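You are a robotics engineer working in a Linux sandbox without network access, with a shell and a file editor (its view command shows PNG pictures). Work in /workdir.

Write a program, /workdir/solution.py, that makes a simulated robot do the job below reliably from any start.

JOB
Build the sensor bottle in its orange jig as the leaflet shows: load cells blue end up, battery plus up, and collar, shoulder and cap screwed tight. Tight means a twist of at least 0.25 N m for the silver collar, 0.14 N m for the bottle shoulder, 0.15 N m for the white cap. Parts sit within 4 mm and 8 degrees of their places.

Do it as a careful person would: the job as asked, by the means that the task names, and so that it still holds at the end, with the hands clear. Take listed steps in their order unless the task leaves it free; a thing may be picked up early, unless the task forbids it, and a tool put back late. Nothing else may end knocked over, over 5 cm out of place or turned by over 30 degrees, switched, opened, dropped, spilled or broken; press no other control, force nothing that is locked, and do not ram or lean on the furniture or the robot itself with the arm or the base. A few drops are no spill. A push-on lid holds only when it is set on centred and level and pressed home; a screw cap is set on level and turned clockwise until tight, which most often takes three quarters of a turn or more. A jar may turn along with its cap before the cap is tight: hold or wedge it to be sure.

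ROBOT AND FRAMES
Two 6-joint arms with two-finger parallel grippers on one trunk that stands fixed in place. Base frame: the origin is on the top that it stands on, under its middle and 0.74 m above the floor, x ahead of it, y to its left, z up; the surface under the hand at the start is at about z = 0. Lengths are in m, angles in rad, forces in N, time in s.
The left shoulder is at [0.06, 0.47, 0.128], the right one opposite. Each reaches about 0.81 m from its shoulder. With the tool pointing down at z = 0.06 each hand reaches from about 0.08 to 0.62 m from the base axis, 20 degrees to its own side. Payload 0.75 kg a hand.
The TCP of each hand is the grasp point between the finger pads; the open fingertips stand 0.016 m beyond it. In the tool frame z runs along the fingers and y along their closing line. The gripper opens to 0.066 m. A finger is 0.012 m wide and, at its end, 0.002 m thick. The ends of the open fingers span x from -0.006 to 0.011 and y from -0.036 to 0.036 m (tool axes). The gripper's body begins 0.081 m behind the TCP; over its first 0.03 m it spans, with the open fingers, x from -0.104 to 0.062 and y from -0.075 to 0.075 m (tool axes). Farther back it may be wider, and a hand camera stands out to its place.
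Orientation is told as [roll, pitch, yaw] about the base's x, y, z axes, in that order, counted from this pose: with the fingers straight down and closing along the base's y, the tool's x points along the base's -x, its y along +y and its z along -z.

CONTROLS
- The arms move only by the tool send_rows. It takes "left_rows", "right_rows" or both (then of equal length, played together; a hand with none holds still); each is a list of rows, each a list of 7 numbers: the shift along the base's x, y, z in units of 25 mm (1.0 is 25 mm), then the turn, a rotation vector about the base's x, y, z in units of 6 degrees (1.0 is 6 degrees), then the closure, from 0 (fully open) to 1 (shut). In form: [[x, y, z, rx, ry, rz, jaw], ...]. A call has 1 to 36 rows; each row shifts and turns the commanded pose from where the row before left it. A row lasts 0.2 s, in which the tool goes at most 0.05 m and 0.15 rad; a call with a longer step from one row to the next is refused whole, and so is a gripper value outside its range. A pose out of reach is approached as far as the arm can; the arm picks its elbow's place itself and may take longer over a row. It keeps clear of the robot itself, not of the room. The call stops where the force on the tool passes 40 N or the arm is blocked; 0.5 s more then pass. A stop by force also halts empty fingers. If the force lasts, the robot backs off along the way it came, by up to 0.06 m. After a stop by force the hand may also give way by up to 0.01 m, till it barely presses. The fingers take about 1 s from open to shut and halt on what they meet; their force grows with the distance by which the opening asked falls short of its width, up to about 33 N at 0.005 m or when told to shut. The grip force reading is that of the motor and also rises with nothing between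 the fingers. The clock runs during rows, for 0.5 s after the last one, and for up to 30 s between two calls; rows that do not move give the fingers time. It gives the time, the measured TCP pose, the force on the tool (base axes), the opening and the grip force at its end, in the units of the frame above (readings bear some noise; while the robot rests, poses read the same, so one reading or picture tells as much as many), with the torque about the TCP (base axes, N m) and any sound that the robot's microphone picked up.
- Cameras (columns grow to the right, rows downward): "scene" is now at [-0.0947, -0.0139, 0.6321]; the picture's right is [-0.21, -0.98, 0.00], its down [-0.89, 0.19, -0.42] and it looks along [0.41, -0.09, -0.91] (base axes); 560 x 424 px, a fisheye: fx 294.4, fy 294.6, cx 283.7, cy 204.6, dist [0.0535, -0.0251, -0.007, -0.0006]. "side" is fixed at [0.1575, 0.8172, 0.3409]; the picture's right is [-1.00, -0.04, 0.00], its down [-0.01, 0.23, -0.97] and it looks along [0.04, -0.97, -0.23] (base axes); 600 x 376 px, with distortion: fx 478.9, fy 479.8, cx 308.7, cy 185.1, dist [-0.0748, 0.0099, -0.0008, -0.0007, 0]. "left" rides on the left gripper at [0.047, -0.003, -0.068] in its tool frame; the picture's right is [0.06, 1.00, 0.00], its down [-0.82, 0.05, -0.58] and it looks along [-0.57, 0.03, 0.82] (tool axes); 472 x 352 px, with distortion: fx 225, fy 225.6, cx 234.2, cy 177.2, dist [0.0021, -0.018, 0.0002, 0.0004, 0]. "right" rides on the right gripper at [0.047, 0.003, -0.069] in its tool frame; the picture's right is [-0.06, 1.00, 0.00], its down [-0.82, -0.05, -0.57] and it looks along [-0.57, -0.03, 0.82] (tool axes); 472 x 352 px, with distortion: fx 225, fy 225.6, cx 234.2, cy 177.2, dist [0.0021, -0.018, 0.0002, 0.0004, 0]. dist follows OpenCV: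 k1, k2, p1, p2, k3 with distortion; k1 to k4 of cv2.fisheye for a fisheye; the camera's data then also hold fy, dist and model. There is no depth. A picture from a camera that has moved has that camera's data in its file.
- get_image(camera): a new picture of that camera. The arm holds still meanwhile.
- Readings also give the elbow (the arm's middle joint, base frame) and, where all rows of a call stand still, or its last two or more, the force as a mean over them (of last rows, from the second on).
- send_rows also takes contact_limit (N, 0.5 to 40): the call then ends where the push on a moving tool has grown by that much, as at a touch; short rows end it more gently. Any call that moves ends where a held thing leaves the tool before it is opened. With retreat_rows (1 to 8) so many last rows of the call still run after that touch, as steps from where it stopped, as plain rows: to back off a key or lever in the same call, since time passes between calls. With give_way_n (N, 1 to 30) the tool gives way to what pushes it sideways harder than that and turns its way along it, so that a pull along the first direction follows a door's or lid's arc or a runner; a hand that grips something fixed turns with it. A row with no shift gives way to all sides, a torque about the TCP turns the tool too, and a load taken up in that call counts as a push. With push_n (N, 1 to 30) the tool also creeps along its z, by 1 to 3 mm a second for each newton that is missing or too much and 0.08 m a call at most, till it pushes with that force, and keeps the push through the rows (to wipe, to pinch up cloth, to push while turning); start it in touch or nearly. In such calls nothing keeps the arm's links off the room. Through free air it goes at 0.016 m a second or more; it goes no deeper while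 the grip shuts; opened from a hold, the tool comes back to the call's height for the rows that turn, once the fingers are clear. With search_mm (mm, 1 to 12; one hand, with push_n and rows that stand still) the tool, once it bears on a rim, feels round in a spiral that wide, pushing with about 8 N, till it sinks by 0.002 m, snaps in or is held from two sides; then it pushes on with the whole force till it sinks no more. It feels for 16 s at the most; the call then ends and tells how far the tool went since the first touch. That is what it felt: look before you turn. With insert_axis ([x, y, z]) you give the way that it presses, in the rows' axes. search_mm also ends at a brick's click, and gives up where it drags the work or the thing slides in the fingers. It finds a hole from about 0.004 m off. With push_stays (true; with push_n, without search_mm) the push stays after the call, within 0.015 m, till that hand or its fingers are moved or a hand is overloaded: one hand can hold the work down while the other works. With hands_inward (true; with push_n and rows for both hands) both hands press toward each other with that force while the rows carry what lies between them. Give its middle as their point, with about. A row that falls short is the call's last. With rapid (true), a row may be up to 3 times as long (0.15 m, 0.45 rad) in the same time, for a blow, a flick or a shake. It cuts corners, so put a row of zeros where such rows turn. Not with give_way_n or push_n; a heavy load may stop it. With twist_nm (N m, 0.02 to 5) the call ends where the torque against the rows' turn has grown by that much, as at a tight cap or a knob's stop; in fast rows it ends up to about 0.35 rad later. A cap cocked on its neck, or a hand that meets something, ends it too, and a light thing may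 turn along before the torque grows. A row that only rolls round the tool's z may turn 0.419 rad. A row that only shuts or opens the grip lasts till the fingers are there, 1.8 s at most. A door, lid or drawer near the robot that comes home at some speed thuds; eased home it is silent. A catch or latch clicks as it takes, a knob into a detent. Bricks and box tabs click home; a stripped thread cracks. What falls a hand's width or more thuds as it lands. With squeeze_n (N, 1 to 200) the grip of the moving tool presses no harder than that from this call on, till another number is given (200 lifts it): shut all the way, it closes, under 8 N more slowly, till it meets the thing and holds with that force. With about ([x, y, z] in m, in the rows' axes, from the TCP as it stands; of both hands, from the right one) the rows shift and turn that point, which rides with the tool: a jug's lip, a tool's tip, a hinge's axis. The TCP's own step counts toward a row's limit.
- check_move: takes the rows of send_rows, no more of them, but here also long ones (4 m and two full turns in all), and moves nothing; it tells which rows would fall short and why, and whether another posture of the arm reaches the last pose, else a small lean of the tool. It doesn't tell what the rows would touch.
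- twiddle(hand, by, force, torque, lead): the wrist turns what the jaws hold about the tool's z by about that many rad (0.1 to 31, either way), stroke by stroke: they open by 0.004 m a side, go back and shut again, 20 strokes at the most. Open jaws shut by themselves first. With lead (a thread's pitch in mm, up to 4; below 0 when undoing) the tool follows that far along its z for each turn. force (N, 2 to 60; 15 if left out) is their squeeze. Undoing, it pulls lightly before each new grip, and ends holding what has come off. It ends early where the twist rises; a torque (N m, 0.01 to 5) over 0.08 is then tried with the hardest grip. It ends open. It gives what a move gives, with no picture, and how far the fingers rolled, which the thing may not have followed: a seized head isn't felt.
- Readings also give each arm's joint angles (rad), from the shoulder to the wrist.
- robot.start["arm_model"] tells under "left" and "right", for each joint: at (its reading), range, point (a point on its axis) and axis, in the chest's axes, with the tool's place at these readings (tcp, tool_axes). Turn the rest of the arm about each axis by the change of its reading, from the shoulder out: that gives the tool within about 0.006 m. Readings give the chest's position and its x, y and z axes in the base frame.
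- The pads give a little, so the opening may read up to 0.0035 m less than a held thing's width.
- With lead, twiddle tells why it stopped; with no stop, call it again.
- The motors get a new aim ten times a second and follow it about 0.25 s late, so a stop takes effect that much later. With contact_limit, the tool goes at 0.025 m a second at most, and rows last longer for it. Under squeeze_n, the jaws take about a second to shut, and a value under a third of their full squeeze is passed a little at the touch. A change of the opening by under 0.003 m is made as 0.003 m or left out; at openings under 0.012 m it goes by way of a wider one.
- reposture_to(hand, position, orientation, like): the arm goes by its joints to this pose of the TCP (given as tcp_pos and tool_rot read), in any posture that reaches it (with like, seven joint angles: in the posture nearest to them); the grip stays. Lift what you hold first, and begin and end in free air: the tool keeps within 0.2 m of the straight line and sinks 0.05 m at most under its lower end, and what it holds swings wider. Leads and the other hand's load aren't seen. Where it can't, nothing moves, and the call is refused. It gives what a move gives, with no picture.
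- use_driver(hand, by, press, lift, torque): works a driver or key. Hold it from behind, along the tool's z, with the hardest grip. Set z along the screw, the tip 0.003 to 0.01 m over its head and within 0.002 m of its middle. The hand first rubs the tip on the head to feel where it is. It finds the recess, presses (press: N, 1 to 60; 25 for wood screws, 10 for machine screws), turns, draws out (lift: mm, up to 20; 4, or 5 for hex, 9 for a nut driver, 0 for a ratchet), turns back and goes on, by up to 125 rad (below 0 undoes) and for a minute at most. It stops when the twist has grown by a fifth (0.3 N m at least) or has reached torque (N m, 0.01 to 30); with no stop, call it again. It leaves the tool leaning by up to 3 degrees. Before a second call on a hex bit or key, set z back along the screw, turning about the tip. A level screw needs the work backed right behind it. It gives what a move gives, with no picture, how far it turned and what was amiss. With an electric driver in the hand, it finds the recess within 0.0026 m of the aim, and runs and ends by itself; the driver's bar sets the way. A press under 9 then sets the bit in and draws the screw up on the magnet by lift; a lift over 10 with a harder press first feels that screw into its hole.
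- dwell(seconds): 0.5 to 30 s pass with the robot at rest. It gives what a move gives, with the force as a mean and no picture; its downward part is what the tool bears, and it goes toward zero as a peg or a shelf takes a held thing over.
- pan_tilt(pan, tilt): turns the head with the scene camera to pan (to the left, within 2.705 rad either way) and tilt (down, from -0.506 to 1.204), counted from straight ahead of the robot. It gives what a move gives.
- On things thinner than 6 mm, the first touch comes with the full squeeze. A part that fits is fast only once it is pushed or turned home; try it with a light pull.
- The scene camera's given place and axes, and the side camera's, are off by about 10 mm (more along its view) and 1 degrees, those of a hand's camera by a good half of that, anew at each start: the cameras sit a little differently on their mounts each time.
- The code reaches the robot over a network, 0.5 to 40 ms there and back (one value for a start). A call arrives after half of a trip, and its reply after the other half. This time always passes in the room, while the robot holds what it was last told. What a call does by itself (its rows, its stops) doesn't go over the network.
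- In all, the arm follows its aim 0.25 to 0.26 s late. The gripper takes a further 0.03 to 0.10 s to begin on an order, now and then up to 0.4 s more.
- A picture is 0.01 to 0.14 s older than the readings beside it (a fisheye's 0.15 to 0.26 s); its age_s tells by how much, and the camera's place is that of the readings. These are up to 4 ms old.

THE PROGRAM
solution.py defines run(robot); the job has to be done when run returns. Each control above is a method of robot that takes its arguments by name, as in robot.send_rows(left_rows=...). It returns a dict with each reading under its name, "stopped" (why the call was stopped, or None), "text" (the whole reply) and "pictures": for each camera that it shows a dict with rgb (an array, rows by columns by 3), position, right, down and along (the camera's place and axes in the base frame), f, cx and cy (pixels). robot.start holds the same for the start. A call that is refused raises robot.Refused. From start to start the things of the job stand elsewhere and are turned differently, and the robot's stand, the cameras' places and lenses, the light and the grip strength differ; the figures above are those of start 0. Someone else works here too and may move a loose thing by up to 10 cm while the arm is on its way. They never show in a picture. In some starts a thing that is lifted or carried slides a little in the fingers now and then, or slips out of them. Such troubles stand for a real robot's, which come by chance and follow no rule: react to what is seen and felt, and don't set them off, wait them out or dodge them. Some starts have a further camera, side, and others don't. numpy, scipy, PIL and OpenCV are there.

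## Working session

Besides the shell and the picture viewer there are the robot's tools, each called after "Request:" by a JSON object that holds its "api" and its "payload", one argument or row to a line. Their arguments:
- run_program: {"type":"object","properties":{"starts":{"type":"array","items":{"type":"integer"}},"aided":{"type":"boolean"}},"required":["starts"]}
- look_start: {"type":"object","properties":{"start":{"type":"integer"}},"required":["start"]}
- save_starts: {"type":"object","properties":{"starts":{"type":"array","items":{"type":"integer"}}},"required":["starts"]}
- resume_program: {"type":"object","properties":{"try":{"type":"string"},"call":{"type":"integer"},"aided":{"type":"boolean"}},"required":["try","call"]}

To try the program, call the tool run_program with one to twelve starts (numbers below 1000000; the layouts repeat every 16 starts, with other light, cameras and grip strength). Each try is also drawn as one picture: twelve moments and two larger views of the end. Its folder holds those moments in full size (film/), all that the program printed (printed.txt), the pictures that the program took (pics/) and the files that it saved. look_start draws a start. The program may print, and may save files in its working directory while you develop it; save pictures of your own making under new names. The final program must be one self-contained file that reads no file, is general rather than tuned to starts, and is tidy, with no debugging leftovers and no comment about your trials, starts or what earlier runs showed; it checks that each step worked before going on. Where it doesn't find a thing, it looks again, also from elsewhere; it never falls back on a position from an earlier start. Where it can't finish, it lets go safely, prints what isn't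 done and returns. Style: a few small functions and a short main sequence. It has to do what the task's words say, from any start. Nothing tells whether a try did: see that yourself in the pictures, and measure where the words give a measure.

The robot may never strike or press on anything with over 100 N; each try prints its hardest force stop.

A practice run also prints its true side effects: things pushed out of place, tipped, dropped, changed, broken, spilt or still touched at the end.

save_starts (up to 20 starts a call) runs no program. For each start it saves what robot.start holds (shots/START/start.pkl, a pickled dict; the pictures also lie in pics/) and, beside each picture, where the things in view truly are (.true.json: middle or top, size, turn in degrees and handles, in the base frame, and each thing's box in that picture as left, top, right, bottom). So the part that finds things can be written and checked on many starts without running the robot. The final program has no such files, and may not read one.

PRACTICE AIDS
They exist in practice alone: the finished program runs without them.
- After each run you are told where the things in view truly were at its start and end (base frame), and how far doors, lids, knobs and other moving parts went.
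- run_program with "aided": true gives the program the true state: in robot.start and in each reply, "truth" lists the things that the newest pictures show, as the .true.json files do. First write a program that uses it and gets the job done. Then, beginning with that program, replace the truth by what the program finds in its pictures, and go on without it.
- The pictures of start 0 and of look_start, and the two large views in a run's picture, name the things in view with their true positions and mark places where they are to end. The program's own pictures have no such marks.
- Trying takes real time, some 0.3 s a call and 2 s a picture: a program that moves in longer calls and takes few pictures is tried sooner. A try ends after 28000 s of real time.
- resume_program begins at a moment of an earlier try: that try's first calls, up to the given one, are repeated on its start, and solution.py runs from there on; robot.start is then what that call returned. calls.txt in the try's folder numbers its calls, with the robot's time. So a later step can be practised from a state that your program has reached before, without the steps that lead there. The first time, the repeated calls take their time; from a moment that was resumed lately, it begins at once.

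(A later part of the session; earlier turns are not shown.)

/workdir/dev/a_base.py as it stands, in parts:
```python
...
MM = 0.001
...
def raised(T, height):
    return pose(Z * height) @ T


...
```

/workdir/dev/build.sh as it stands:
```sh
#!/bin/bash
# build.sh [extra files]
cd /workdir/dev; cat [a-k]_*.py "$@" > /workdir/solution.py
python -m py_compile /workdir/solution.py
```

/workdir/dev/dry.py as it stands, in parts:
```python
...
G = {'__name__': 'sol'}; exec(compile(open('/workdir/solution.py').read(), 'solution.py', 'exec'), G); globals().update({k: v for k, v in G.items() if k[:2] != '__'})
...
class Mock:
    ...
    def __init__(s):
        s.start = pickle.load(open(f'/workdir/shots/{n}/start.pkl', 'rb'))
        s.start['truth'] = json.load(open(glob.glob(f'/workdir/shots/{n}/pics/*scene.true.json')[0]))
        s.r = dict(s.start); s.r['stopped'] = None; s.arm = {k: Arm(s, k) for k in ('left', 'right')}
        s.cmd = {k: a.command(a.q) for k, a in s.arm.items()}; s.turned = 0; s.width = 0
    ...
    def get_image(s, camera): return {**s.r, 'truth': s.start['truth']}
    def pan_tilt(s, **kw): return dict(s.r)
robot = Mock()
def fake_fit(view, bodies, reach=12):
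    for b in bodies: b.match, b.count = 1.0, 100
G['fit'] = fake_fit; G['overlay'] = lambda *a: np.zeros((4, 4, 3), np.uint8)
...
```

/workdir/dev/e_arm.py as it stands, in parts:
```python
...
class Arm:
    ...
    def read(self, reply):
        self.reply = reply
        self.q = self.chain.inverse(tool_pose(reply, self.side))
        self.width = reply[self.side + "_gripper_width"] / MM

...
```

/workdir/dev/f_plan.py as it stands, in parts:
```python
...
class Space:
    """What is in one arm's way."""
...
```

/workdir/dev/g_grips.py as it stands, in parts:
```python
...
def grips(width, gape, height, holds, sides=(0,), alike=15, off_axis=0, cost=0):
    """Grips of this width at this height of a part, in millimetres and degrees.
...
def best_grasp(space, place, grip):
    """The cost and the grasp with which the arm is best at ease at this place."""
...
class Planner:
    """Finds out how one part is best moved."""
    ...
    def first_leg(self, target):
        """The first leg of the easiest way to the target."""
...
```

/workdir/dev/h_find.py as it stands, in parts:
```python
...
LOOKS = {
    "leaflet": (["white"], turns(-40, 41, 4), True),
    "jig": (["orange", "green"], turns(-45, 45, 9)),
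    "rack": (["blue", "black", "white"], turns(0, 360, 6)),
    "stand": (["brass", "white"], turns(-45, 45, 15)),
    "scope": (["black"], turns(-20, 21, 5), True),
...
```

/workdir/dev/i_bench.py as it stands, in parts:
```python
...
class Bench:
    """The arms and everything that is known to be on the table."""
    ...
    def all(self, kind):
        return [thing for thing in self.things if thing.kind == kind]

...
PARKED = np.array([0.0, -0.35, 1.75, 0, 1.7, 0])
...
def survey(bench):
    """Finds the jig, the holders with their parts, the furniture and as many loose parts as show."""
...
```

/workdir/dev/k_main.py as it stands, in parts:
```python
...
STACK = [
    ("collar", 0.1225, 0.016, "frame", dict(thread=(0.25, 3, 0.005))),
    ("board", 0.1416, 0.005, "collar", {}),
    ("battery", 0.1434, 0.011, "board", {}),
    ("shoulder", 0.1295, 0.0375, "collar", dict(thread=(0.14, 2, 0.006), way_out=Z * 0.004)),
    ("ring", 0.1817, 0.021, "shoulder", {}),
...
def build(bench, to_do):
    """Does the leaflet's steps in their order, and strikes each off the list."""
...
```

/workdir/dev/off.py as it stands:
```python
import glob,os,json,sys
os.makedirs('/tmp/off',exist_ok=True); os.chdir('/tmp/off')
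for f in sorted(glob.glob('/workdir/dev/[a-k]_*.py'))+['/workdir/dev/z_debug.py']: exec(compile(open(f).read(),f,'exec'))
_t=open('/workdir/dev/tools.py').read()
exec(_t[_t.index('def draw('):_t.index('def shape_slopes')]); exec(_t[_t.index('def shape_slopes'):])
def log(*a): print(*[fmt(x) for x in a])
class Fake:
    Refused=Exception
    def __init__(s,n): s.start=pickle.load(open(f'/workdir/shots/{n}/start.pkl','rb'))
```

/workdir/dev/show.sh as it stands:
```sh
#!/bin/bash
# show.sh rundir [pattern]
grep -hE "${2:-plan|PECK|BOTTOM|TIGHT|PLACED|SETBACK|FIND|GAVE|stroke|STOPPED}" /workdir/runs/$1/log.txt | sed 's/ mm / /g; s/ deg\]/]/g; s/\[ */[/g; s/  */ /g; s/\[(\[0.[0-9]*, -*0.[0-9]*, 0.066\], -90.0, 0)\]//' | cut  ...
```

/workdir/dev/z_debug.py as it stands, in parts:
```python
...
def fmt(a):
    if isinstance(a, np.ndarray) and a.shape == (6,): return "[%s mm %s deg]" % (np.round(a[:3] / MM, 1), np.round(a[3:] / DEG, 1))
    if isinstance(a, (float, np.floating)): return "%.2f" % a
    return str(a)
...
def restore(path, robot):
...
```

```bash
cd /workdir; mkdir -p surveys; for d in runs/033_start* runs/040_start*; do n=${d##*start}; cp $d/survey.pkl surveys/$((n%16)).pkl; done; for d in runs/040_start*; do echo $d $(grep -E "search|overview" $d/log.txt | sed 's/  */ /g; s/ 7 search//; s/\[.*\]//' | tr '\n' ';'); done
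cat > dev/plan_all.py <<'E'
exec(open('/workdir/dev/off.py').read())
class Stub(Fake):
    def __init__(s,n): s.start,L=pickle.load(open(f'/workdir/surveys/{n}.pkl','rb')); s.pic=L[1][0]
    def pan_tilt(s,**k): pass
    def dwell(s,**k): pass
    def get_image(s,camera): return {'pictures':{'scene':s.pic}}
def note(tag,v,b,*a):
    if tag=='plan': print('  ',*[fmt(x) for x in a[1:]],end='',flush=True)
def surveyed(n):
    bench=Bench(Stub(n))
    for a in bench.arms: a.q=PARKED.copy()
    survey(bench); return bench
def checkpoint(*a): pass
def find(bench,kind,part=None): return part
def install(bench,part,target):
    t0=time.time()
    if sys.argv[1]=='all' or part.kind in sys.argv[1]:
        text=[]
        globals()['note']=lambda tag,v,b,*a: text.append(' '.join(fmt(x) for x in a[1:]))
        try:
            while part.place is not target:
                place=Planner(bench,part).first_leg(target).place; part.place,part.T=place,place.T
        except Setback as e: text.append('FAIL %s'%e)
        if len(text)>1 or 'FAIL' in text[0] or float(text[0].split()[0])>LIM: print('  ',part.kind,' | '.join(text),'%.0fs'%(time.time()-t0),flush=True)
    part.place,part.T=target,raised(target.T,-target.sink)
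LIM=2.2
if __name__=='__main__':
  for n in map(int,sys.argv[2:]):
    bench=surveyed(n); print('LAYOUT',n,[k for k in LOOKS if not bench.all(k)])
    build(bench,["weight","cell","pad",*(s[0] for s in STACK)])
E
(python dev/plan_all.py all 0 1 2 3 4 5 6 7 > /tmp/p1.txt 2>&1 &  python dev/plan_all.py all 8 9 10 11 12 13 14 15 > /tmp/p2.txt 2>&1; wait); cat /tmp/p1.txt /tmp/p2.txt
```

```text
runs/040_start16 7 overview 0.81/529; leaflet 8.43 1.00/154; jig 4.21 0.74/124; rack 8.83 0.74/380; stand 5.72 0.98/77; scope 3.20 0.45/111; bin 1.96 0.51/59; shoulder 3.96 0.95/44; board 5.61 1.00/46; battery 2.18 0.77/22; ring 5.09 1.00/47; collar 5.02 0.75/95; cap 2.38 0.64/21;
runs/040_start20 7 overview 0.75/463; leaflet 7.65 0.95/131; jig 4.28 0.75/120; rack 9.64 0.81/385; stand 4.90 0.94/68; scope 3.10 0.46/98; bin 1.54 0.46/56; shoulder 5.76 1.00/63; board 5.07 0.96/42; battery 1.55 0.68/23; ring 5.03 1.00/43; collar 2.84 0.60/72; cap 3.71 0.85/26;
runs/040_start21 7 overview 0.81/518; leaflet 8.74 0.98/161; jig 4.75 0.77/140; rack 9.46 0.77/395; stand 5.00 0.94/74; scope 4.13 0.55/124; bin 1.95 0.50/60; shoulder 5.44 0.98/59; board 5.78 1.00/46; battery 2.33 0.79/20; ring 4.77 0.94/42; collar 3.65 0.75/72; cap 2.26 0.60/20;
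runs/040_start24 7 overview 0.75/479; leaflet 7.67 0.97/128; jig 4.54 0.79/131; rack 9.87 0.83/374; stand 5.01 0.94/69; scope 3.51 0.52/110; bin 1.45 0.46/48; shoulder 4.04 1.00/38; board 4.75 1.00/36; battery 1.30 0.62/21; ring 3.62 0.85/32; collar 4.09 0.70/81; cap 1.88 0.56/17;
runs/040_start25 7 overview 0.85/498; leaflet 8.45 0.85/164; jig 4.00 0.70/122; rack 7.87 0.69/369; stand 5.04 0.91/75; scope 2.97 0.40/105; bin 1.45 0.41/47; shoulder 6.21 1.00/69; board 5.67 1.00/49; battery 2.32 0.79/21; ring 3.55 0.81/34; collar 4.82 0.78/94; cap 3.15 0.79/22;
runs/040_start27 7 overview 0.77/463; leaflet 8.74 0.96/157; jig 3.58 0.71/115; rack 8.62 0.74/366; stand 4.95 0.94/70; scope 3.68 0.49/121; bin 1.51 0.42/48; shoulder 4.76 0.87/53; board 4.93 1.00/36; battery 2.01 0.73/18; ring 4.70 0.97/39; collar 2.64 0.63/61; cap 2.04 0.61/17;
runs/040_start28 7 overview 0.82/505; leaflet 8.96 0.99/164; jig 4.53 0.77/144; rack 8.55 0.72/369; stand 5.62 0.95/72; scope 3.82 0.49/125; bin 1.49 0.41/51; shoulder 5.79 1.00/63; board 5.24 1.00/40; battery 2.37 0.81/24; ring 5.30 1.00/44; collar 5.28 0.78/96; cap 2.90 0.71/23;
runs/040_start29 7 overview 0.84/522; leaflet 8.98 0.93/175; jig 3.86 0.71/124; rack 8.89 0.73/388; stand 4.89 0.92/72; scope 3.60 0.45/121; bin 1.71 0.50/54; shoulder 4.37 0.78/55; board 4.70 1.00/33; battery 2.63 0.93/29; ring 4.82 0.97/42; collar 3.35 0.71/72; cap 2.06 0.58/19;
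Still running in the background as job /tmp/bash_jobs.1000/753bfd1846e1 (pid 6436).
```

```bash
cat /tmp/p1.txt /tmp/p2.txt | sed 's/  */ /g' | cut -c1-200
```

```text
LAYOUT 0 []
 shoulder 5.26 right w62 t-109 -> [120 97] lying | 2.72 left w26 t74 -> [380 80] up | 0.22 left w26 t20 -> direct 28s
LAYOUT 1 []
 shoulder 5.19 right w62 t-109 -> [120 97] lying | 2.76 left w26 t74 -> [120 60] up | 0.15 right w26 t0 -> direct 25s
LAYOUT 2 []
 shoulder 2.42 right w26 t74 -> [140 -40] up | 0.10 left w26 t0 -> direct 7s
LAYOUT 3 []
 cell 2.97 left w12 t22 -> [ 303 -103] up | 0.80 right w12 t-12 -> direct 2s
 pad 5.90 left w8 t20 -> [ 277 -119] up | 2.08 right w8 t5 -> direct 2s
 pad 2.31 left w8 t20 -> direct 0s
 shoulder 4.97 right w62 t109 -> [ 120 -137] lying | 2.43 right w26 t74 -> [120 120] up | 0.22 right w26 t20 -> direct 26s
LAYOUT 4 []
 cell 2.43 right w12 t50 -> direct 1s
 pad 2.27 left w8 t20 -> direct 1s
 board 2.81 right w31 t20 -> direct 4s
 shoulder 4.62 right w26 t82 -> [200 -80] up | 0.13 right w26 t0 -> direct 17s
LAYOUT 5 []
 shoulder 4.30 right w26 t74 -> [380 -80] up | 0.10 right w26 t0 -> direct 21s
LAYOUT 6 []
 shoulder 3.39 left w26 t74 -> [120 60] up | 0.10 right w26 t0 -> direct 17s
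LAYOUT 7 []
 shoulder 5.01 left w62 t109 -> [400 37] lying | 2.56 right w26 t-64 -> [ 180 -180] up | 0.16 right w26 t0 -> direct 20s
LAYOUT 8 []
 cell 2.44 right w12 t50 -> direct 1s
 pad 2.25 left w8 t20 -> direct 1s
 shoulder 5.39 right w62 t-109 -> [103 40] lying | 2.72 left w26 t74 -> [140 40] up | 0.10 right w26 t0 -> direct 55s
LAYOUT 9 []
 shoulder 4.95 right w62 t109 -> [320 -17] lying | 2.64 left w26 t-64 -> [320 20] up | 0.10 right w26 t0 -> direct 27s
LAYOUT 10 []
 shoulder 4.91 left w62 t109 -> [140 137] lying | 2.56 left w26 t74 -> [440 20] up | 0.23 right w26 t20 -> direct 20s
LAYOUT 11 []
 shoulder 5.21 right w62 t109 -> [120 -97] lying | 2.76 right w26 t74 -> [ 120 -140] up | 0.15 right w26 t0 -> direct 29s
LAYOUT 12 []
 shoulder 5.00 right w62 t109 -> [380 -17] lying | 2.52 left w26 t-64 -> [100 140] up | 0.10 left w26 t0 -> direct 21s
LAYOUT 13 []
 shoulder 5.17 right w62 t109 -> [120 -97] lying | 2.77 right w26 t74 -> [ 120 -140] up | 0.16 right w26 t0 -> direct 27s
LAYOUT 14 []
 shoulder 2.66 right w26 t74 -> [300 160] up | 0.22 left w26 t20 -> direct 6s
LAYOUT 15 []
 shoulder 5.19 right w62 t109 -> [143 -80] lying | 2.76 right w26 t74 -> [180 -80] up | 0.18 left w26 t0 -> direct 27s
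```

```bash
cd /workdir/dev; python - <<'E'
s=open('dry.py').read()
s=s.replace('''        s.start = pickle.load(open(f'/workdir/shots/{n}/start.pkl', 'rb'))
        s.start['truth'] = json.load(open(glob.glob(f'/workdir/shots/{n}/pics/*scene.true.json')[0]))
''','''        s.start, L = pickle.load(open(f'/workdir/surveys/{n}.pkl', 'rb')); s.start['pictures']['scene'] = L[1][0]
''').replace("    def pan_tilt(s, **kw): return dict(s.r)","    def pan_tilt(s, **kw): return dict(s.r)\n    def dwell(s, **kw): return dict(s.r)")
s=s.replace('''def fake_fit(view, bodies, reach=12):
''','''_fit = G['fit']
def fake_fit(view, bodies, reach=12):
    if view.fisheye: return _fit(view, bodies, reach)
''')
open('dry.py','w').write(s)
E
./build.sh z_debug.py; time python dry.py 2; grep -E "SETB|GAVE|TIGHT" /tmp/dry/log.txt | cut -c1-150
```

```text
dry run ended 958
 535 TIGHT collar turns 1.17 [[ 0.  0. -0.] mm [0. 0. 0.] deg] [([0.129, 0.051, 0.015], -132.0, 0)] []
 787 TIGHT shoulder turns 1.15 [[ 0. -0. -0.] mm [ 0. -0. -0.] deg] [([0.159, -0.324, 0.025], -63.0, 109)] []
 957 TIGHT cap turns 1.16 [[ 0.  0. -0.] mm [ 0. -0.  0.] deg] [([0.452, -0.103, 0.009], 63.0, 0)] []
real	1m35.987s
user	1m36.640s
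sys	0m0.212s
```

Request:
{"api": "run_program", "payload": {
  "starts": [6,3],
  "aided": true
}}

```text
start 6: the program ran to its end; ended at 1693 s after 1446 calls; force stops 0; side effects: none; picture: runs/041_start6/film.png
truly, at the start (base frame, m): load cell middle [0.225, 0.227, 0.038], turned 0.0 degrees; black grip pad middle [0.281, 0.227, 0.051], turned 180.0 degrees; load cell middle [0.225, 0.172, 0.038], turned 0.0 degrees; black grip pad middle [0.281, 0.172, 0.051], turned 180.0 degrees; load cell middle [0.225, 0.117, 0.038], turned 0.0 degrees; black grip pad middle [0.281, 0.117, 0.051], turned 180.0 degrees; load cell middle [0.225, 0.062, 0.038], turned 0.0 degrees; black grip pad middle [0.281, 0.062, 0.051], turned 180.0 degrees; brass weight middle [0.32, -0.175, 0.062], turned -90.0 degrees; purple sensor board middle [0.345, -0.49, 0.007], turned 62.0 degrees; yellow battery middle [0.296, -0.358, 0.011], turned -135.0 degrees; teal light ring middle [0.455, -0.25, 0.005], turned 172.0 degrees; silver collar middle [0.18, -0.173, 0.015], turned -57.0 degrees; bottle shoulder middle [0.332, 0.025, 0.025], turned 109.0 degrees; white cap middle [0.154, -0.094, 0.009], turned -97.0 degrees; bottle frame middle [0.255, -0.07, 0.066], turned -90.0 degrees
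truly, at the end (base frame, m): load cell middle [0.238, -0.07, 0.058], turned 179.0 degrees; black grip pad middle [0.281, -0.071, 0.072], turned -1.0 degrees; load cell middle [0.255, -0.054, 0.058], turned -91.0 degrees; black grip pad middle [0.256, -0.045, 0.072], turned 88.0 degrees; load cell middle [0.255, -0.087, 0.058], turned -91.0 degrees; black grip pad middle [0.229, -0.07, 0.072], turned 179.0 degrees; load cell middle [0.271, -0.071, 0.058], turned 179.0 degrees; black grip pad middle [0.255, -0.096, 0.072], turned -91.0 degrees; brass weight middle [0.255, -0.07, 0.082], turned -60.0 degrees; purple sensor board middle [0.256, -0.07, 0.147], turned 133.0 degrees; yellow battery middle [0.256, -0.069, 0.153], turned -133.0 degrees; teal light ring middle [0.255, -0.07, 0.185], turned -100.0 degrees; silver collar middle [0.255, -0.07, 0.131], turned -108.0 degrees; bottle shoulder middle [0.255, -0.07, 0.163], turned -13.0 degrees; white cap middle [0.255, -0.07, 0.198], turned -178.0 degrees; oscilloscope scale knob middle [0.509, -0.595, 0.115], turned to 0.0 degrees (shut 0.0, open 270.0)
truly, parts that move: oscilloscope scale knob turns from 0 (shut) to 270 (open) degrees: 0 at the start, 0 to 0 on the way, 0 at the end; oscilloscope level knob turns from 0 (shut) to 270 (open) degrees: 0 at the start, 0 to 0 on the way, 0 at the end

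start 3: the program ran to its end; ended at 413 s after 317 calls; force stops 0; side effects: none; picture: runs/041_start3/film.png
truly, at the start (base frame, m): load cell middle [0.275, 0.177, 0.038], turned 0.0 degrees; black grip pad middle [0.331, 0.177, 0.051], turned 180.0 degrees; load cell middle [0.275, 0.122, 0.038], turned 0.0 degrees; black grip pad middle [0.331, 0.122, 0.051], turned 180.0 degrees; load cell middle [0.275, 0.067, 0.038], turned 0.0 degrees; black grip pad middle [0.331, 0.067, 0.051], turned 180.0 degrees; load cell middle [0.275, 0.012, 0.038], turned 0.0 degrees; black grip pad middle [0.331, 0.012, 0.051], turned 180.0 degrees; brass weight middle [0.37, -0.225, 0.062], turned -90.0 degrees; purple sensor board middle [0.154, -0.132, 0.007], turned -48.0 degrees; yellow battery middle [0.431, -0.204, 0.011], turned -153.0 degrees; teal light ring middle [0.254, -0.551, 0.005], turned -116.0 degrees; silver collar middle [0.425, -0.053, 0.015], turned -146.0 degrees; bottle shoulder middle [0.263, -0.436, 0.025], turned -138.0 degrees; white cap middle [0.272, -0.231, 0.009], turned 132.0 degrees; bottle frame middle [0.305, -0.12, 0.066], turned -90.0 degrees
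truly, at the end (base frame, m): load cell middle [0.305, -0.104, 0.058], turned -92.0 degrees; black grip pad middle [0.331, 0.177, 0.051], turned 180.0 degrees; load cell middle [0.288, -0.12, 0.058], turned 0.0 degrees; black grip pad middle [0.331, 0.122, 0.051], turned 180.0 degrees; load cell middle [0.305, -0.136, 0.058], turned 89.0 degrees; black grip pad middle [0.331, 0.067, 0.051], turned 180.0 degrees; load cell middle [0.321, -0.12, 0.058], turned 0.0 degrees; black grip pad middle [0.331, 0.012, 0.051], turned 180.0 degrees; brass weight middle [0.305, -0.12, 0.082], turned -61.0 degrees; purple sensor board middle [0.154, -0.132, 0.007], turned -48.0 degrees; yellow battery middle [0.431, -0.204, 0.011], turned -153.0 degrees; teal light ring middle [0.254, -0.551, 0.005], turned -116.0 degrees; silver collar middle [0.425, -0.053, 0.015], turned -146.0 degrees; bottle shoulder middle [0.263, -0.436, 0.025], turned -138.0 degrees; white cap middle [0.272, -0.231, 0.009], turned 132.0 degrees; oscilloscope scale knob middle [0.559, -0.645, 0.115], turned to 0.0 degrees (shut 0.0, open 270.0)
truly, parts that move: oscilloscope scale knob turns from 0 (shut) to 270 (open) degrees: 0 at the start, 0 to 0 on the way, 0 at the end
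Stopped, as no way to bring the pad to its place.  Not done: pad, collar, board, battery, shoulder, ring, cap.
```

```bash
cd /workdir; dev/show.sh 041_start6 "plan|PECK|TIGHT|PLACED|SETBACK|GAVE|stroke|STOPPED" 170 | sed 's/\[(\[0.25[0-9]*, -0.0[67][0-9]*, 0.066\], -*[0-9.]*, 0)\]//'; grep checkpoint runs/041_start6/log.txt | tail -1; echo; dev/show.sh 041_start3 "plan|PECK|SETBACK|GAVE|STOPPED" 150
```

```text
 28 plan weight 0.32 right w14 t10 -> direct
 72 PECK weight height 6.8 [[0.3 -0.6 6.8] [0. -0.5 -0.2]] [2.6, 1.6, 2.5]
 82 PLACED weight [[1.2 -1.5 0.1] [-0.9 -0.2 0.3]] [([0.255, -0.07, 0.082], -60.0, 0)] 
 82 plan cell 3.02 left w12 t-12 -> [237 -70] up
 109 PECK cell height 5.6 [[-1.5 0.4 5.6] [0.7 -0.1 -0.3]] [3.4, -13.6, 0.8]
 118 PLACED cell [[1.4 0.4 0.1] [-0.5 -1.2 -1. ]] [([0.239, -0.07, 0.058], -179.0, 0)] 
 118 plan cell 0.90 right w12 t22 -> direct
 159 PECK cell height 5.6 [[-0.8 0.8 5.6] [0.6 -0.4 -0.5]] [2.0, 4.4, 3.4]
 168 PLACED cell [[-0. 1.8 -0.3] [1. 0.3 0.4]] [([0.255, -0.087, 0.058], -90.0, 0)] 
 168 plan cell 0.69 left w12 t22 -> direct
 204 PECK cell height 6.1 [[-0.5 -1. 6.1] [-0.8 -0.4 0.3]] [2.0, -5.6, 3.0]
 213 PLACED cell [[0.1 -2.2 -0.3] [-1.6 -0.2 3. ]] [([0.255, -0.053, 0.058], -90.0, 0)] 
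 213 plan cell 0.60 right w12 t-4 -> direct
 255 PECK cell height 13.4 [[0.4 0.8 13.4] [0.7 -0.2 0. ]] [-0.5, -5.9, 9.9]
 274 PECK cell height 6.0 [[-0.8 0.3 6. ] [0.6 0.2 -0.4]] [-0.5, 0.0, 3.4]
 284 PLACED cell [[0.2 -0.1 -0.3] [0.5 0.3 -2.1]] [([0.271, -0.07, 0.058], 180.0, 0)] 
 284 plan cell 0.60 left w12 t-12 -> direct
 314 PECK cell height 6.5 [[0.1 0.3 6.5] [-0.1 0.1 -0.3]] [1.5, -4.5, 2.1]
 323 PLACED cell [[-1.8 1.4 0.2] [0.3 1.7 -1. ]] [([0.238, -0.07, 0.058], 179.0, 0)] 
 323 plan pad 2.03 left w8 t15 -> direct
 375 PECK pad height 13.5 [[0.9 -3. 13.5] [-1. -0.4 -0.1]] [3.3, -8.2, 11.3]
 382 PECK pad height 6.4 [[-0.4 -0.8 6.4] [0.3 0.1 0.1]] [6.6, -16.1, 1.1]
 391 PLACED pad [[0.1 0.6 0.2] [0.6 -0.6 1. ]] [([0.28, -0.07, 0.072], 0.0, 0)] 
 391 plan pad 1.30 left w8 t-5 -> direct
 421 PECK pad height 13.3 [[-0.1 -1. 13.3] [-0.8 -0.4 -0.1]] [2.6, -6.1, 14.3]
 431 PECK pad height 6.1 [[-0.7 0.2 6.1] [0.1 0.1 -0.1]] [-0.2, 1.2, 1.4]
 442 PLACED pad [[0.2 -0.2 0.2] [0.2 -0.2 -2.9]] [([0.255, -0.045, 0.072], 89.0, 0)] 
 442 plan pad 1.10 right w8 t10 -> direct
 488 PECK pad height 13.0 [[0. 1.1 13. ] [0.9 -0.4 0.3]] [-0.8, -0.9, 16.6]
 501 PECK pad height 1.8 [[-0.6 -0.7 1.8] [-0.4 0.2 -0. ]] [-2.2, -1.9, 1.1]
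 510 PLACED pad [[-0.3 -0.6 0.2] [0.4 -1.1 0.2]] [([0.255, -0.096, 0.072], -90.0, 0)] 
 510 plan pad 0.94 left w8 t5 -> direct
 540 PECK pad height 5.6 [[0.1 -0.5 5.6] [0.4 0.4 0.1]] [2.1, -10.9, 3.0]
 551 PLACED pad [[0.5 -0.3 0.4] [0.5 0.4 -2.3]] [([0.229, -0.07, 0.072], 179.0, 0)] 
 555 plan collar 0.25 right w50 t0 -> direct
 605 PECK collar height 0.3 [[-0.1 1.3 0.3] [1.5 -0.2 -0.4]] [2.9, 4.8, 14.3]
 614 PLACED collar [[0.2 0.2 3.3] [2.1 0.2 2.6]] [([0.255, -0.07, 0.138], -87.0, 0)] 
 661 stroke collar [15 15 10 13 11 13 11 13 10 12 11 12 11 11 9 12 15 14 11 12 9 16 15 17 15 15 21 12 17 14 17 13 15 17] [253.5 -70.1 122.1] [252.7 -72.6 146.6]
 711 stroke collar [13 15 9 13 12 14 16 16 16 14 15 14 19 11 17 13 15 15 14 16 15 13 17 15 19 13 16 18 14 18 10 15 17] [252.8 -70.5 120.5] [250.8 -72.5 147.1]
 763 stroke collar [15 11 16 11 13 13 13 13 11 12 16 15 12 13 14 10 15 13 17 10 12 14 16 13 15 11 17 14 14 12 15 15 8] [253. -70.5 118.5] [253.5 -71.3 144.1]
 805 stroke collar [12 15 9 17 15 10 13 12 13 14 12 13 16 12 20 26 44 62 89] [253.1 -70.1 116.7] [252.2 -70.6 143.8]
 812 TIGHT collar turns 3.06 [[-0.1 -0.3 0.8] [0.1 -0. 0.5]] [([0.255, -0.07, 0.131], -108.0, 0)] 
 816 plan board 1.05 right w31 t0 -> direct
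 866 PECK board height -1.7 [[-0.6 0.6 -1.7] [2.1 -0.8 -0.2]] [1.7, 5.6, 11.9]
 873 PLACED board [[0.2 0.2 -0.3] [8.4 -4.3 2.1]] [([0.254, -0.071, 0.147], 138.0, 0)] 
 877 plan battery 0.35 right w24 t0 -> direct
 890 SETBACK the fingers do not hold the battery [([0.302, -0.282, 0.011], -129.0, 0)]
 897 plan battery 0.35 right w24 t0 -> direct
 938 PECK battery height -0.1 [[-0.3 0.5 -0.1] [2.3 -0.9 -0.2]] [3.6, 7.0, 13.3]
 945 PLACED battery [[-0.8 -0.2 0.3] [-2. 2.4 0.3]] [([0.255, -0.07, 0.153], -126.0, 0)] 
 949 plan shoulder 3.33 left w26 t74 -> [120 60] up
 997 PECK shoulder height 2.1 [[-1.3 -3.1 2.1] [-0.7 0.6 0.1]] [0.6, -2.2, 12.1]
1004 PLACED shoulder [[0. 0. 0.] [0. 0. 0.]] [([0.122, 0.056, 0.04], 2.0, 2)] 
1004 plan shoulder 0.10 right w26 t0 -> direct
1064 PECK shoulder height 0.4 [[-0.6 0.8 0.4] [2.4 -1.2 0.1]] [3.4, 6.2, 13.9]
1072 PLACED shoulder [[-0.4 0.1 0.4] [-0.2 0.1 0.3]] [([0.255, -0.07, 0.169], -12.0, 0)] 
1113 stroke shoulder [13 13 15 14 10 10 11 14 15 17 10 11 13 14 11 15 13 11 11 11 13 17 14 15 17 16 18 14 13 16 13 17 12] [252.9 -70.3 129.8] [249.3 -71.5 205.3]
1163 stroke shoulder [6 13 12 10 11 11 10 10 10 17 13 15 14 11 16 13 15 16 10 11 14 14 14 16 14 16 13 17 18 16 14 15 12] [252.9 -70.3 127.2] [249.6 -72. 203.5]
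1200 stroke shoulder [9 9 10 9 14 10 10 15 26 27 32 37 35] [252.8 -70.3 124.5] [252.5 -70.7 201.6]
1209 TIGHT shoulder turns 2.00 [[-0.6 0.3 0.2] [0.4 -0.3 0.2]] [([0.255, -0.07, 0.163], -11.0, 0)] 
1213 plan ring 0.89 right w42 t0 -> direct
1252 PECK ring height -0.7 [[-0.7 0.3 -0.7] [1.1 -0.3 0.3]] [2.9, 5.3, 12.7]
1261 PLACED ring [[-0.5 0.6 -1.4] [5. 0.7 -0.4]] [([0.254, -0.07, 0.186], -98.0, 0)] 
1265 plan cap 1.28 right w34 t15 -> direct
1302 PECK cap height 1.2 [[-0.4 1.4 1.2] [0.6 -0.2 -0.2]] [0.8, 1.3, 12.7]
1309 PLACED cap [[0.3 -0.1 1.4] [0.3 -0.5 -8. ]] [([0.255, -0.07, 0.205], -96.0, 0)] 
1350 stroke cap [11 13 12 6 12 5 8 7 11 12 12 18 13 13 12 14 11 10 16 15 15 13 13 13 15 13 9 12 15 13 12 10 8] [253.7 -69.3 198. ] [253.6 -70.4 215.6]
1400 stroke cap [9 11 7 15 13 10 16 13 14 14 13 9 13 15 11 13 17 13 10 15 13 12 13 16 11 17 15 12 12 16 11 12 12] [253.3 -70.2 194.7] [249.5 -71.5 214. ]
1438 stroke cap [12 8 7 10 11 12 14 14 15 15 12 16 13 12 10 11 10 21 36 42] [253. -69.4 192.2] [250.2 -69.1 210. ]
1445 TIGHT cap turns 2.23 [[-0.4 -0.3 1.2] [0.2 -0.1 0.7]] [([0.255, -0.07, 0.198], -178.0, 0)] 
1445 === checkpoint cap real 1589 s

 28 plan weight 0.32 right w14 t10 -> direct
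 76 PECK weight height 7.3 [[0.3 0.1 7.3] [0.4 -0.5 -0.2]] [0.4, 0.5, 1.7]
 85 plan cell 2.96 left w12 t22 -> [302 -103] up
 112 PECK cell height 4.7 [[-0.2 -0.5 4.7] [0.2 0.3 0.5]] [7.2, -16.4, 1.5]
 125 plan cell 0.80 right w12 t-12 -> direct
 165 PECK cell height 6.1 [[-0.1 0.4 6.1] [-0.2 -0.1 0.3]] [0.2, 0.8, 3.0]
 174 plan cell 0.69 right w12 t22 -> direct
 207 PECK cell height 6.1 [[-0.9 -0.2 6.1] [-0.1 -0.1 -0.1]] [2.6, 2.8, 2.9]
 216 plan cell 0.66 left w12 t22 -> direct
 253 PECK cell height 3.3 [[0.2 0.1 3.3] [-0.1 0.1 0.7]] [4.7, -7.6, 1.4]
 263 plan cell 0.49 right w12 t-4 -> direct
 303 PECK cell height 5.6 [[0.3 0.4 5.6] [0.5 -0.2 -0.2]] [1.1, 0.4, 3.0]
 314 SETBACK no way to bring the pad to its place [([0.331, 0.122, 0.051], 180.0, 3)]
 317 SETBACK no way to bring the pad to its place [([0.331, 0.122, 0.051], 180.0, 3)]
 317 SETBACK no way to bring the pad to its place [([0.331, 0.122, 0.051], 180.0, 3)]
 317 GAVE UP no way to bring the pad to its place
```

View /workdir/runs/041_start6/film.png

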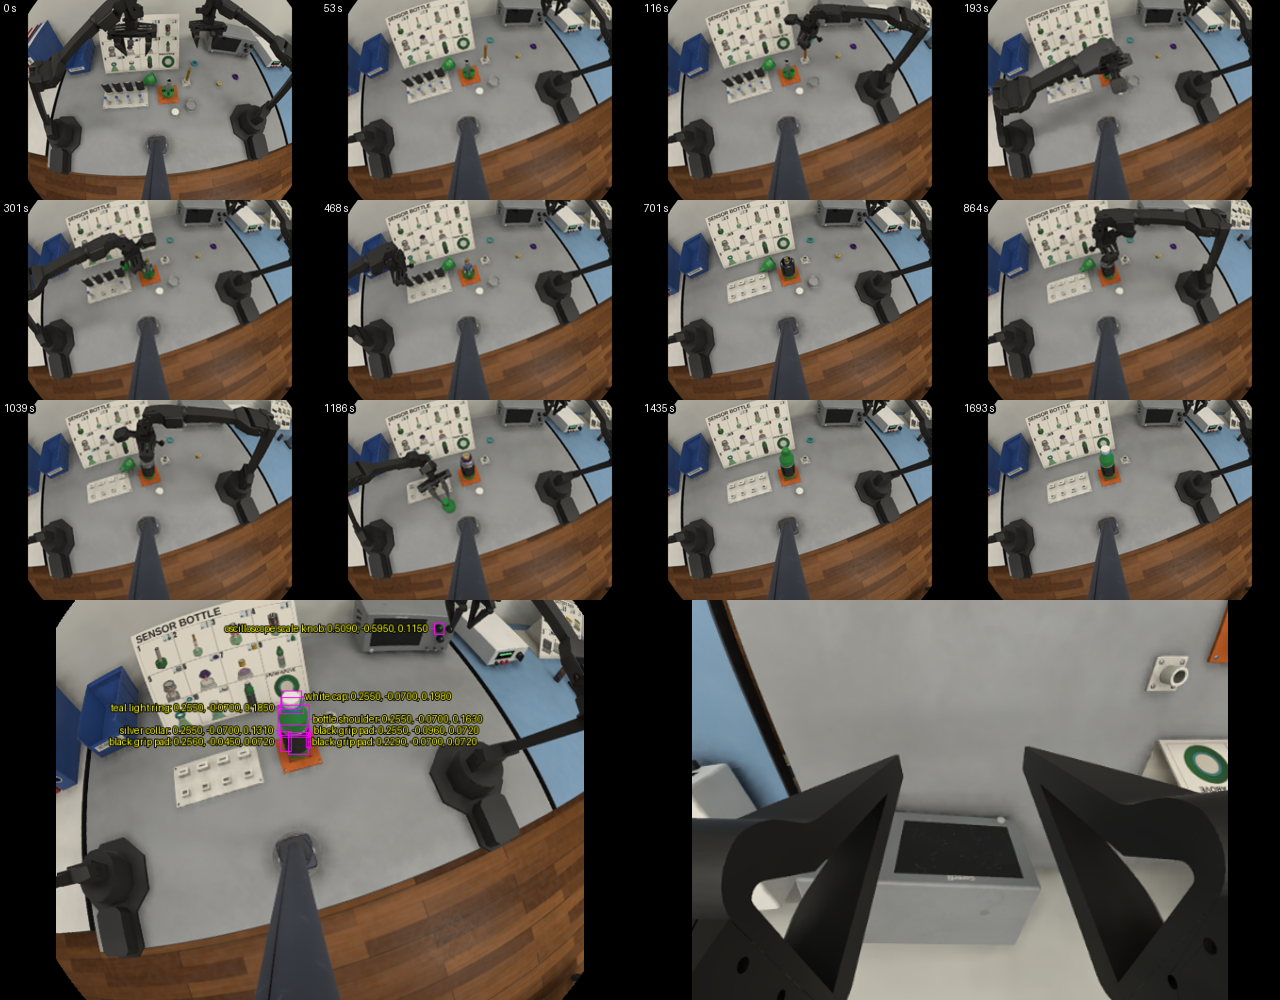

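```bash
cd /workdir; ls runs/041_start3/*.pkl; grep -c . runs/041_start6/calls.txt; cat > /tmp/padplan.py <<'E'
exec(open('/workdir/dev/off.py').read())
def note(*a): pass
bench=restore(sorted(glob.glob('/workdir/runs/041_start3/state_*.pkl'),key=os.path.getmtime)[-1],None)
for a in bench.arms: print(a.side,np.round(a.calibration.errors[:6],3),np.round(a.calibration.errors[18:24],3))
G=[*grips(7.5, 13, 85, [(t, 3, 12.5) for t in (-30,-20,-10,0,10,20,25,30,35,40,50)], (90, 270), 360, 2)]
part=bench.all('pad')[1]; P=Planner(bench,part)
places=[p.place for p in bench.all('pad')]+bench.slots['pad']
print('tilt      ',[g.tilt for g in G[::2]])
for sp in P.spaces:
  for pl in places:
    sp2=Space(bench,sp.arm,[*[p for p in bench.all('pad') if p.place is pl],*bench.arms])
    print(sp.arm.side[0],np.round(pl.T[:2,3]/MM).astype(int),' | '.join(' '.join('%3.1f'%best_grasp(sp2,pl,g)[0] for g in G[k::2]).replace('inf',' - ') for k in (0,1)))
E
python /tmp/padplan.py
```

```text
runs/041_start3/state_174.pkl
runs/041_start3/state_216.pkl
runs/041_start3/state_263.pkl
runs/041_start3/state_28.pkl
runs/041_start3/state_314.pkl
runs/041_start3/state_85.pkl
1446
left [ 0. -0. -0. -0. -0.  0.] [-0.  0.  0. -0.  0. -0.]
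right [ 0.   0.  -0.  -0.1  0.  -0. ] [-0.  0.  0. -0. -0.  0.]
tilt       [-30, -20, -10, 0, 10, 20, 25, 30, 35, 40, 50]
l [334  12]  -   -   -  0.1 0.1 0.1 0.1 0.1 0.1 0.2  -  | 0.3 0.5 0.6 0.7  -   -   -   -   -   -   - 
l [333  67]  -  0.1 0.1 0.1 0.1 0.1 0.1 0.1 0.1 0.2  -  | 0.3 0.4 0.5 0.6 0.7 0.7 1.9  -   -   -   - 
l [333 122] 0.1 0.1 0.1 0.1 0.1 0.1 0.1 0.1 0.1 0.2 0.5 | 0.3 0.3 0.4 0.5 0.6 0.7 0.7 0.7 1.2  -   - 
l [332 177] 0.1 0.1 0.1 0.1 0.1 0.1 0.1 0.1 0.2 0.2 0.2 | 0.2 0.3 0.3 0.4 0.5 0.6 0.6 0.6 0.6 0.7  - 
l [ 328 -119] 2.2  -   -   -   -   -   -   -   -   -   -  |  -   -   -   -   -   -   -   -  0.6 0.5 0.5
l [302 -94]  -   -   -   -   -   -   -   -   -   -   -  |  -   -   -   -   -   -   -   -   -  1.6 0.6
l [ 277 -119]  -   -   -   -   -   -  0.7 0.7 0.6 0.6 0.5 | 1.4 2.1  -   -   -   -   -   -   -   -   - 
l [ 303 -145]  -   -   -   -   -   -   -   -   -   -   -  |  -   -   -   -   -   -   -   -   -   -   - 
r [334  12]  -  0.9 0.7 0.8  -   -   -   -   -   -   -  |  -   -   -  0.2 0.1 0.1 0.1 0.1 0.1 0.4  - 
r [333  67] 0.5 0.7 1.8  -   -   -   -   -   -   -   -  |  -   -   -   -   -  0.1 0.1 0.1 0.1 0.1 0.4
r [333 122] 0.7  -   -   -   -   -   -   -   -   -   -  |  -   -   -   -   -   -   -  0.1 0.1 0.1  - 
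r [332 177]  -   -   -   -   -   -   -   -   -   -   -  |  -   -   -   -   -   -   -   -   -  1.2  - 
r [ 328 -119] 0.8 0.7 0.8 0.7 0.9 0.7 0.8 0.8 0.7 0.7 0.6 | 0.9 1.0 1.3 1.2 1.3 1.2 1.2 1.2 1.8  -   - 
r [302 -94] 0.8 1.0 0.9 1.2 1.1 1.1 1.1 1.0 0.9 0.9  -  | 0.7 0.8 1.0 0.9 0.7 0.9 0.8 0.7 0.7 0.7 0.6
r [ 277 -119] 0.9 1.1 1.3 1.5 1.7 1.7 1.6 1.6 1.5 1.9  -  | 0.6 0.8 0.8 0.9 0.7 0.8 0.7 0.7 0.6 0.6 0.6
r [ 303 -145] 0.8 0.8 0.6 1.0 0.8 0.8 0.8 0.7 0.7 0.7 0.7 | 0.7 0.9 1.1 1.2 0.9 1.1 1.2 1.0 1.0 1.0 1.0
```

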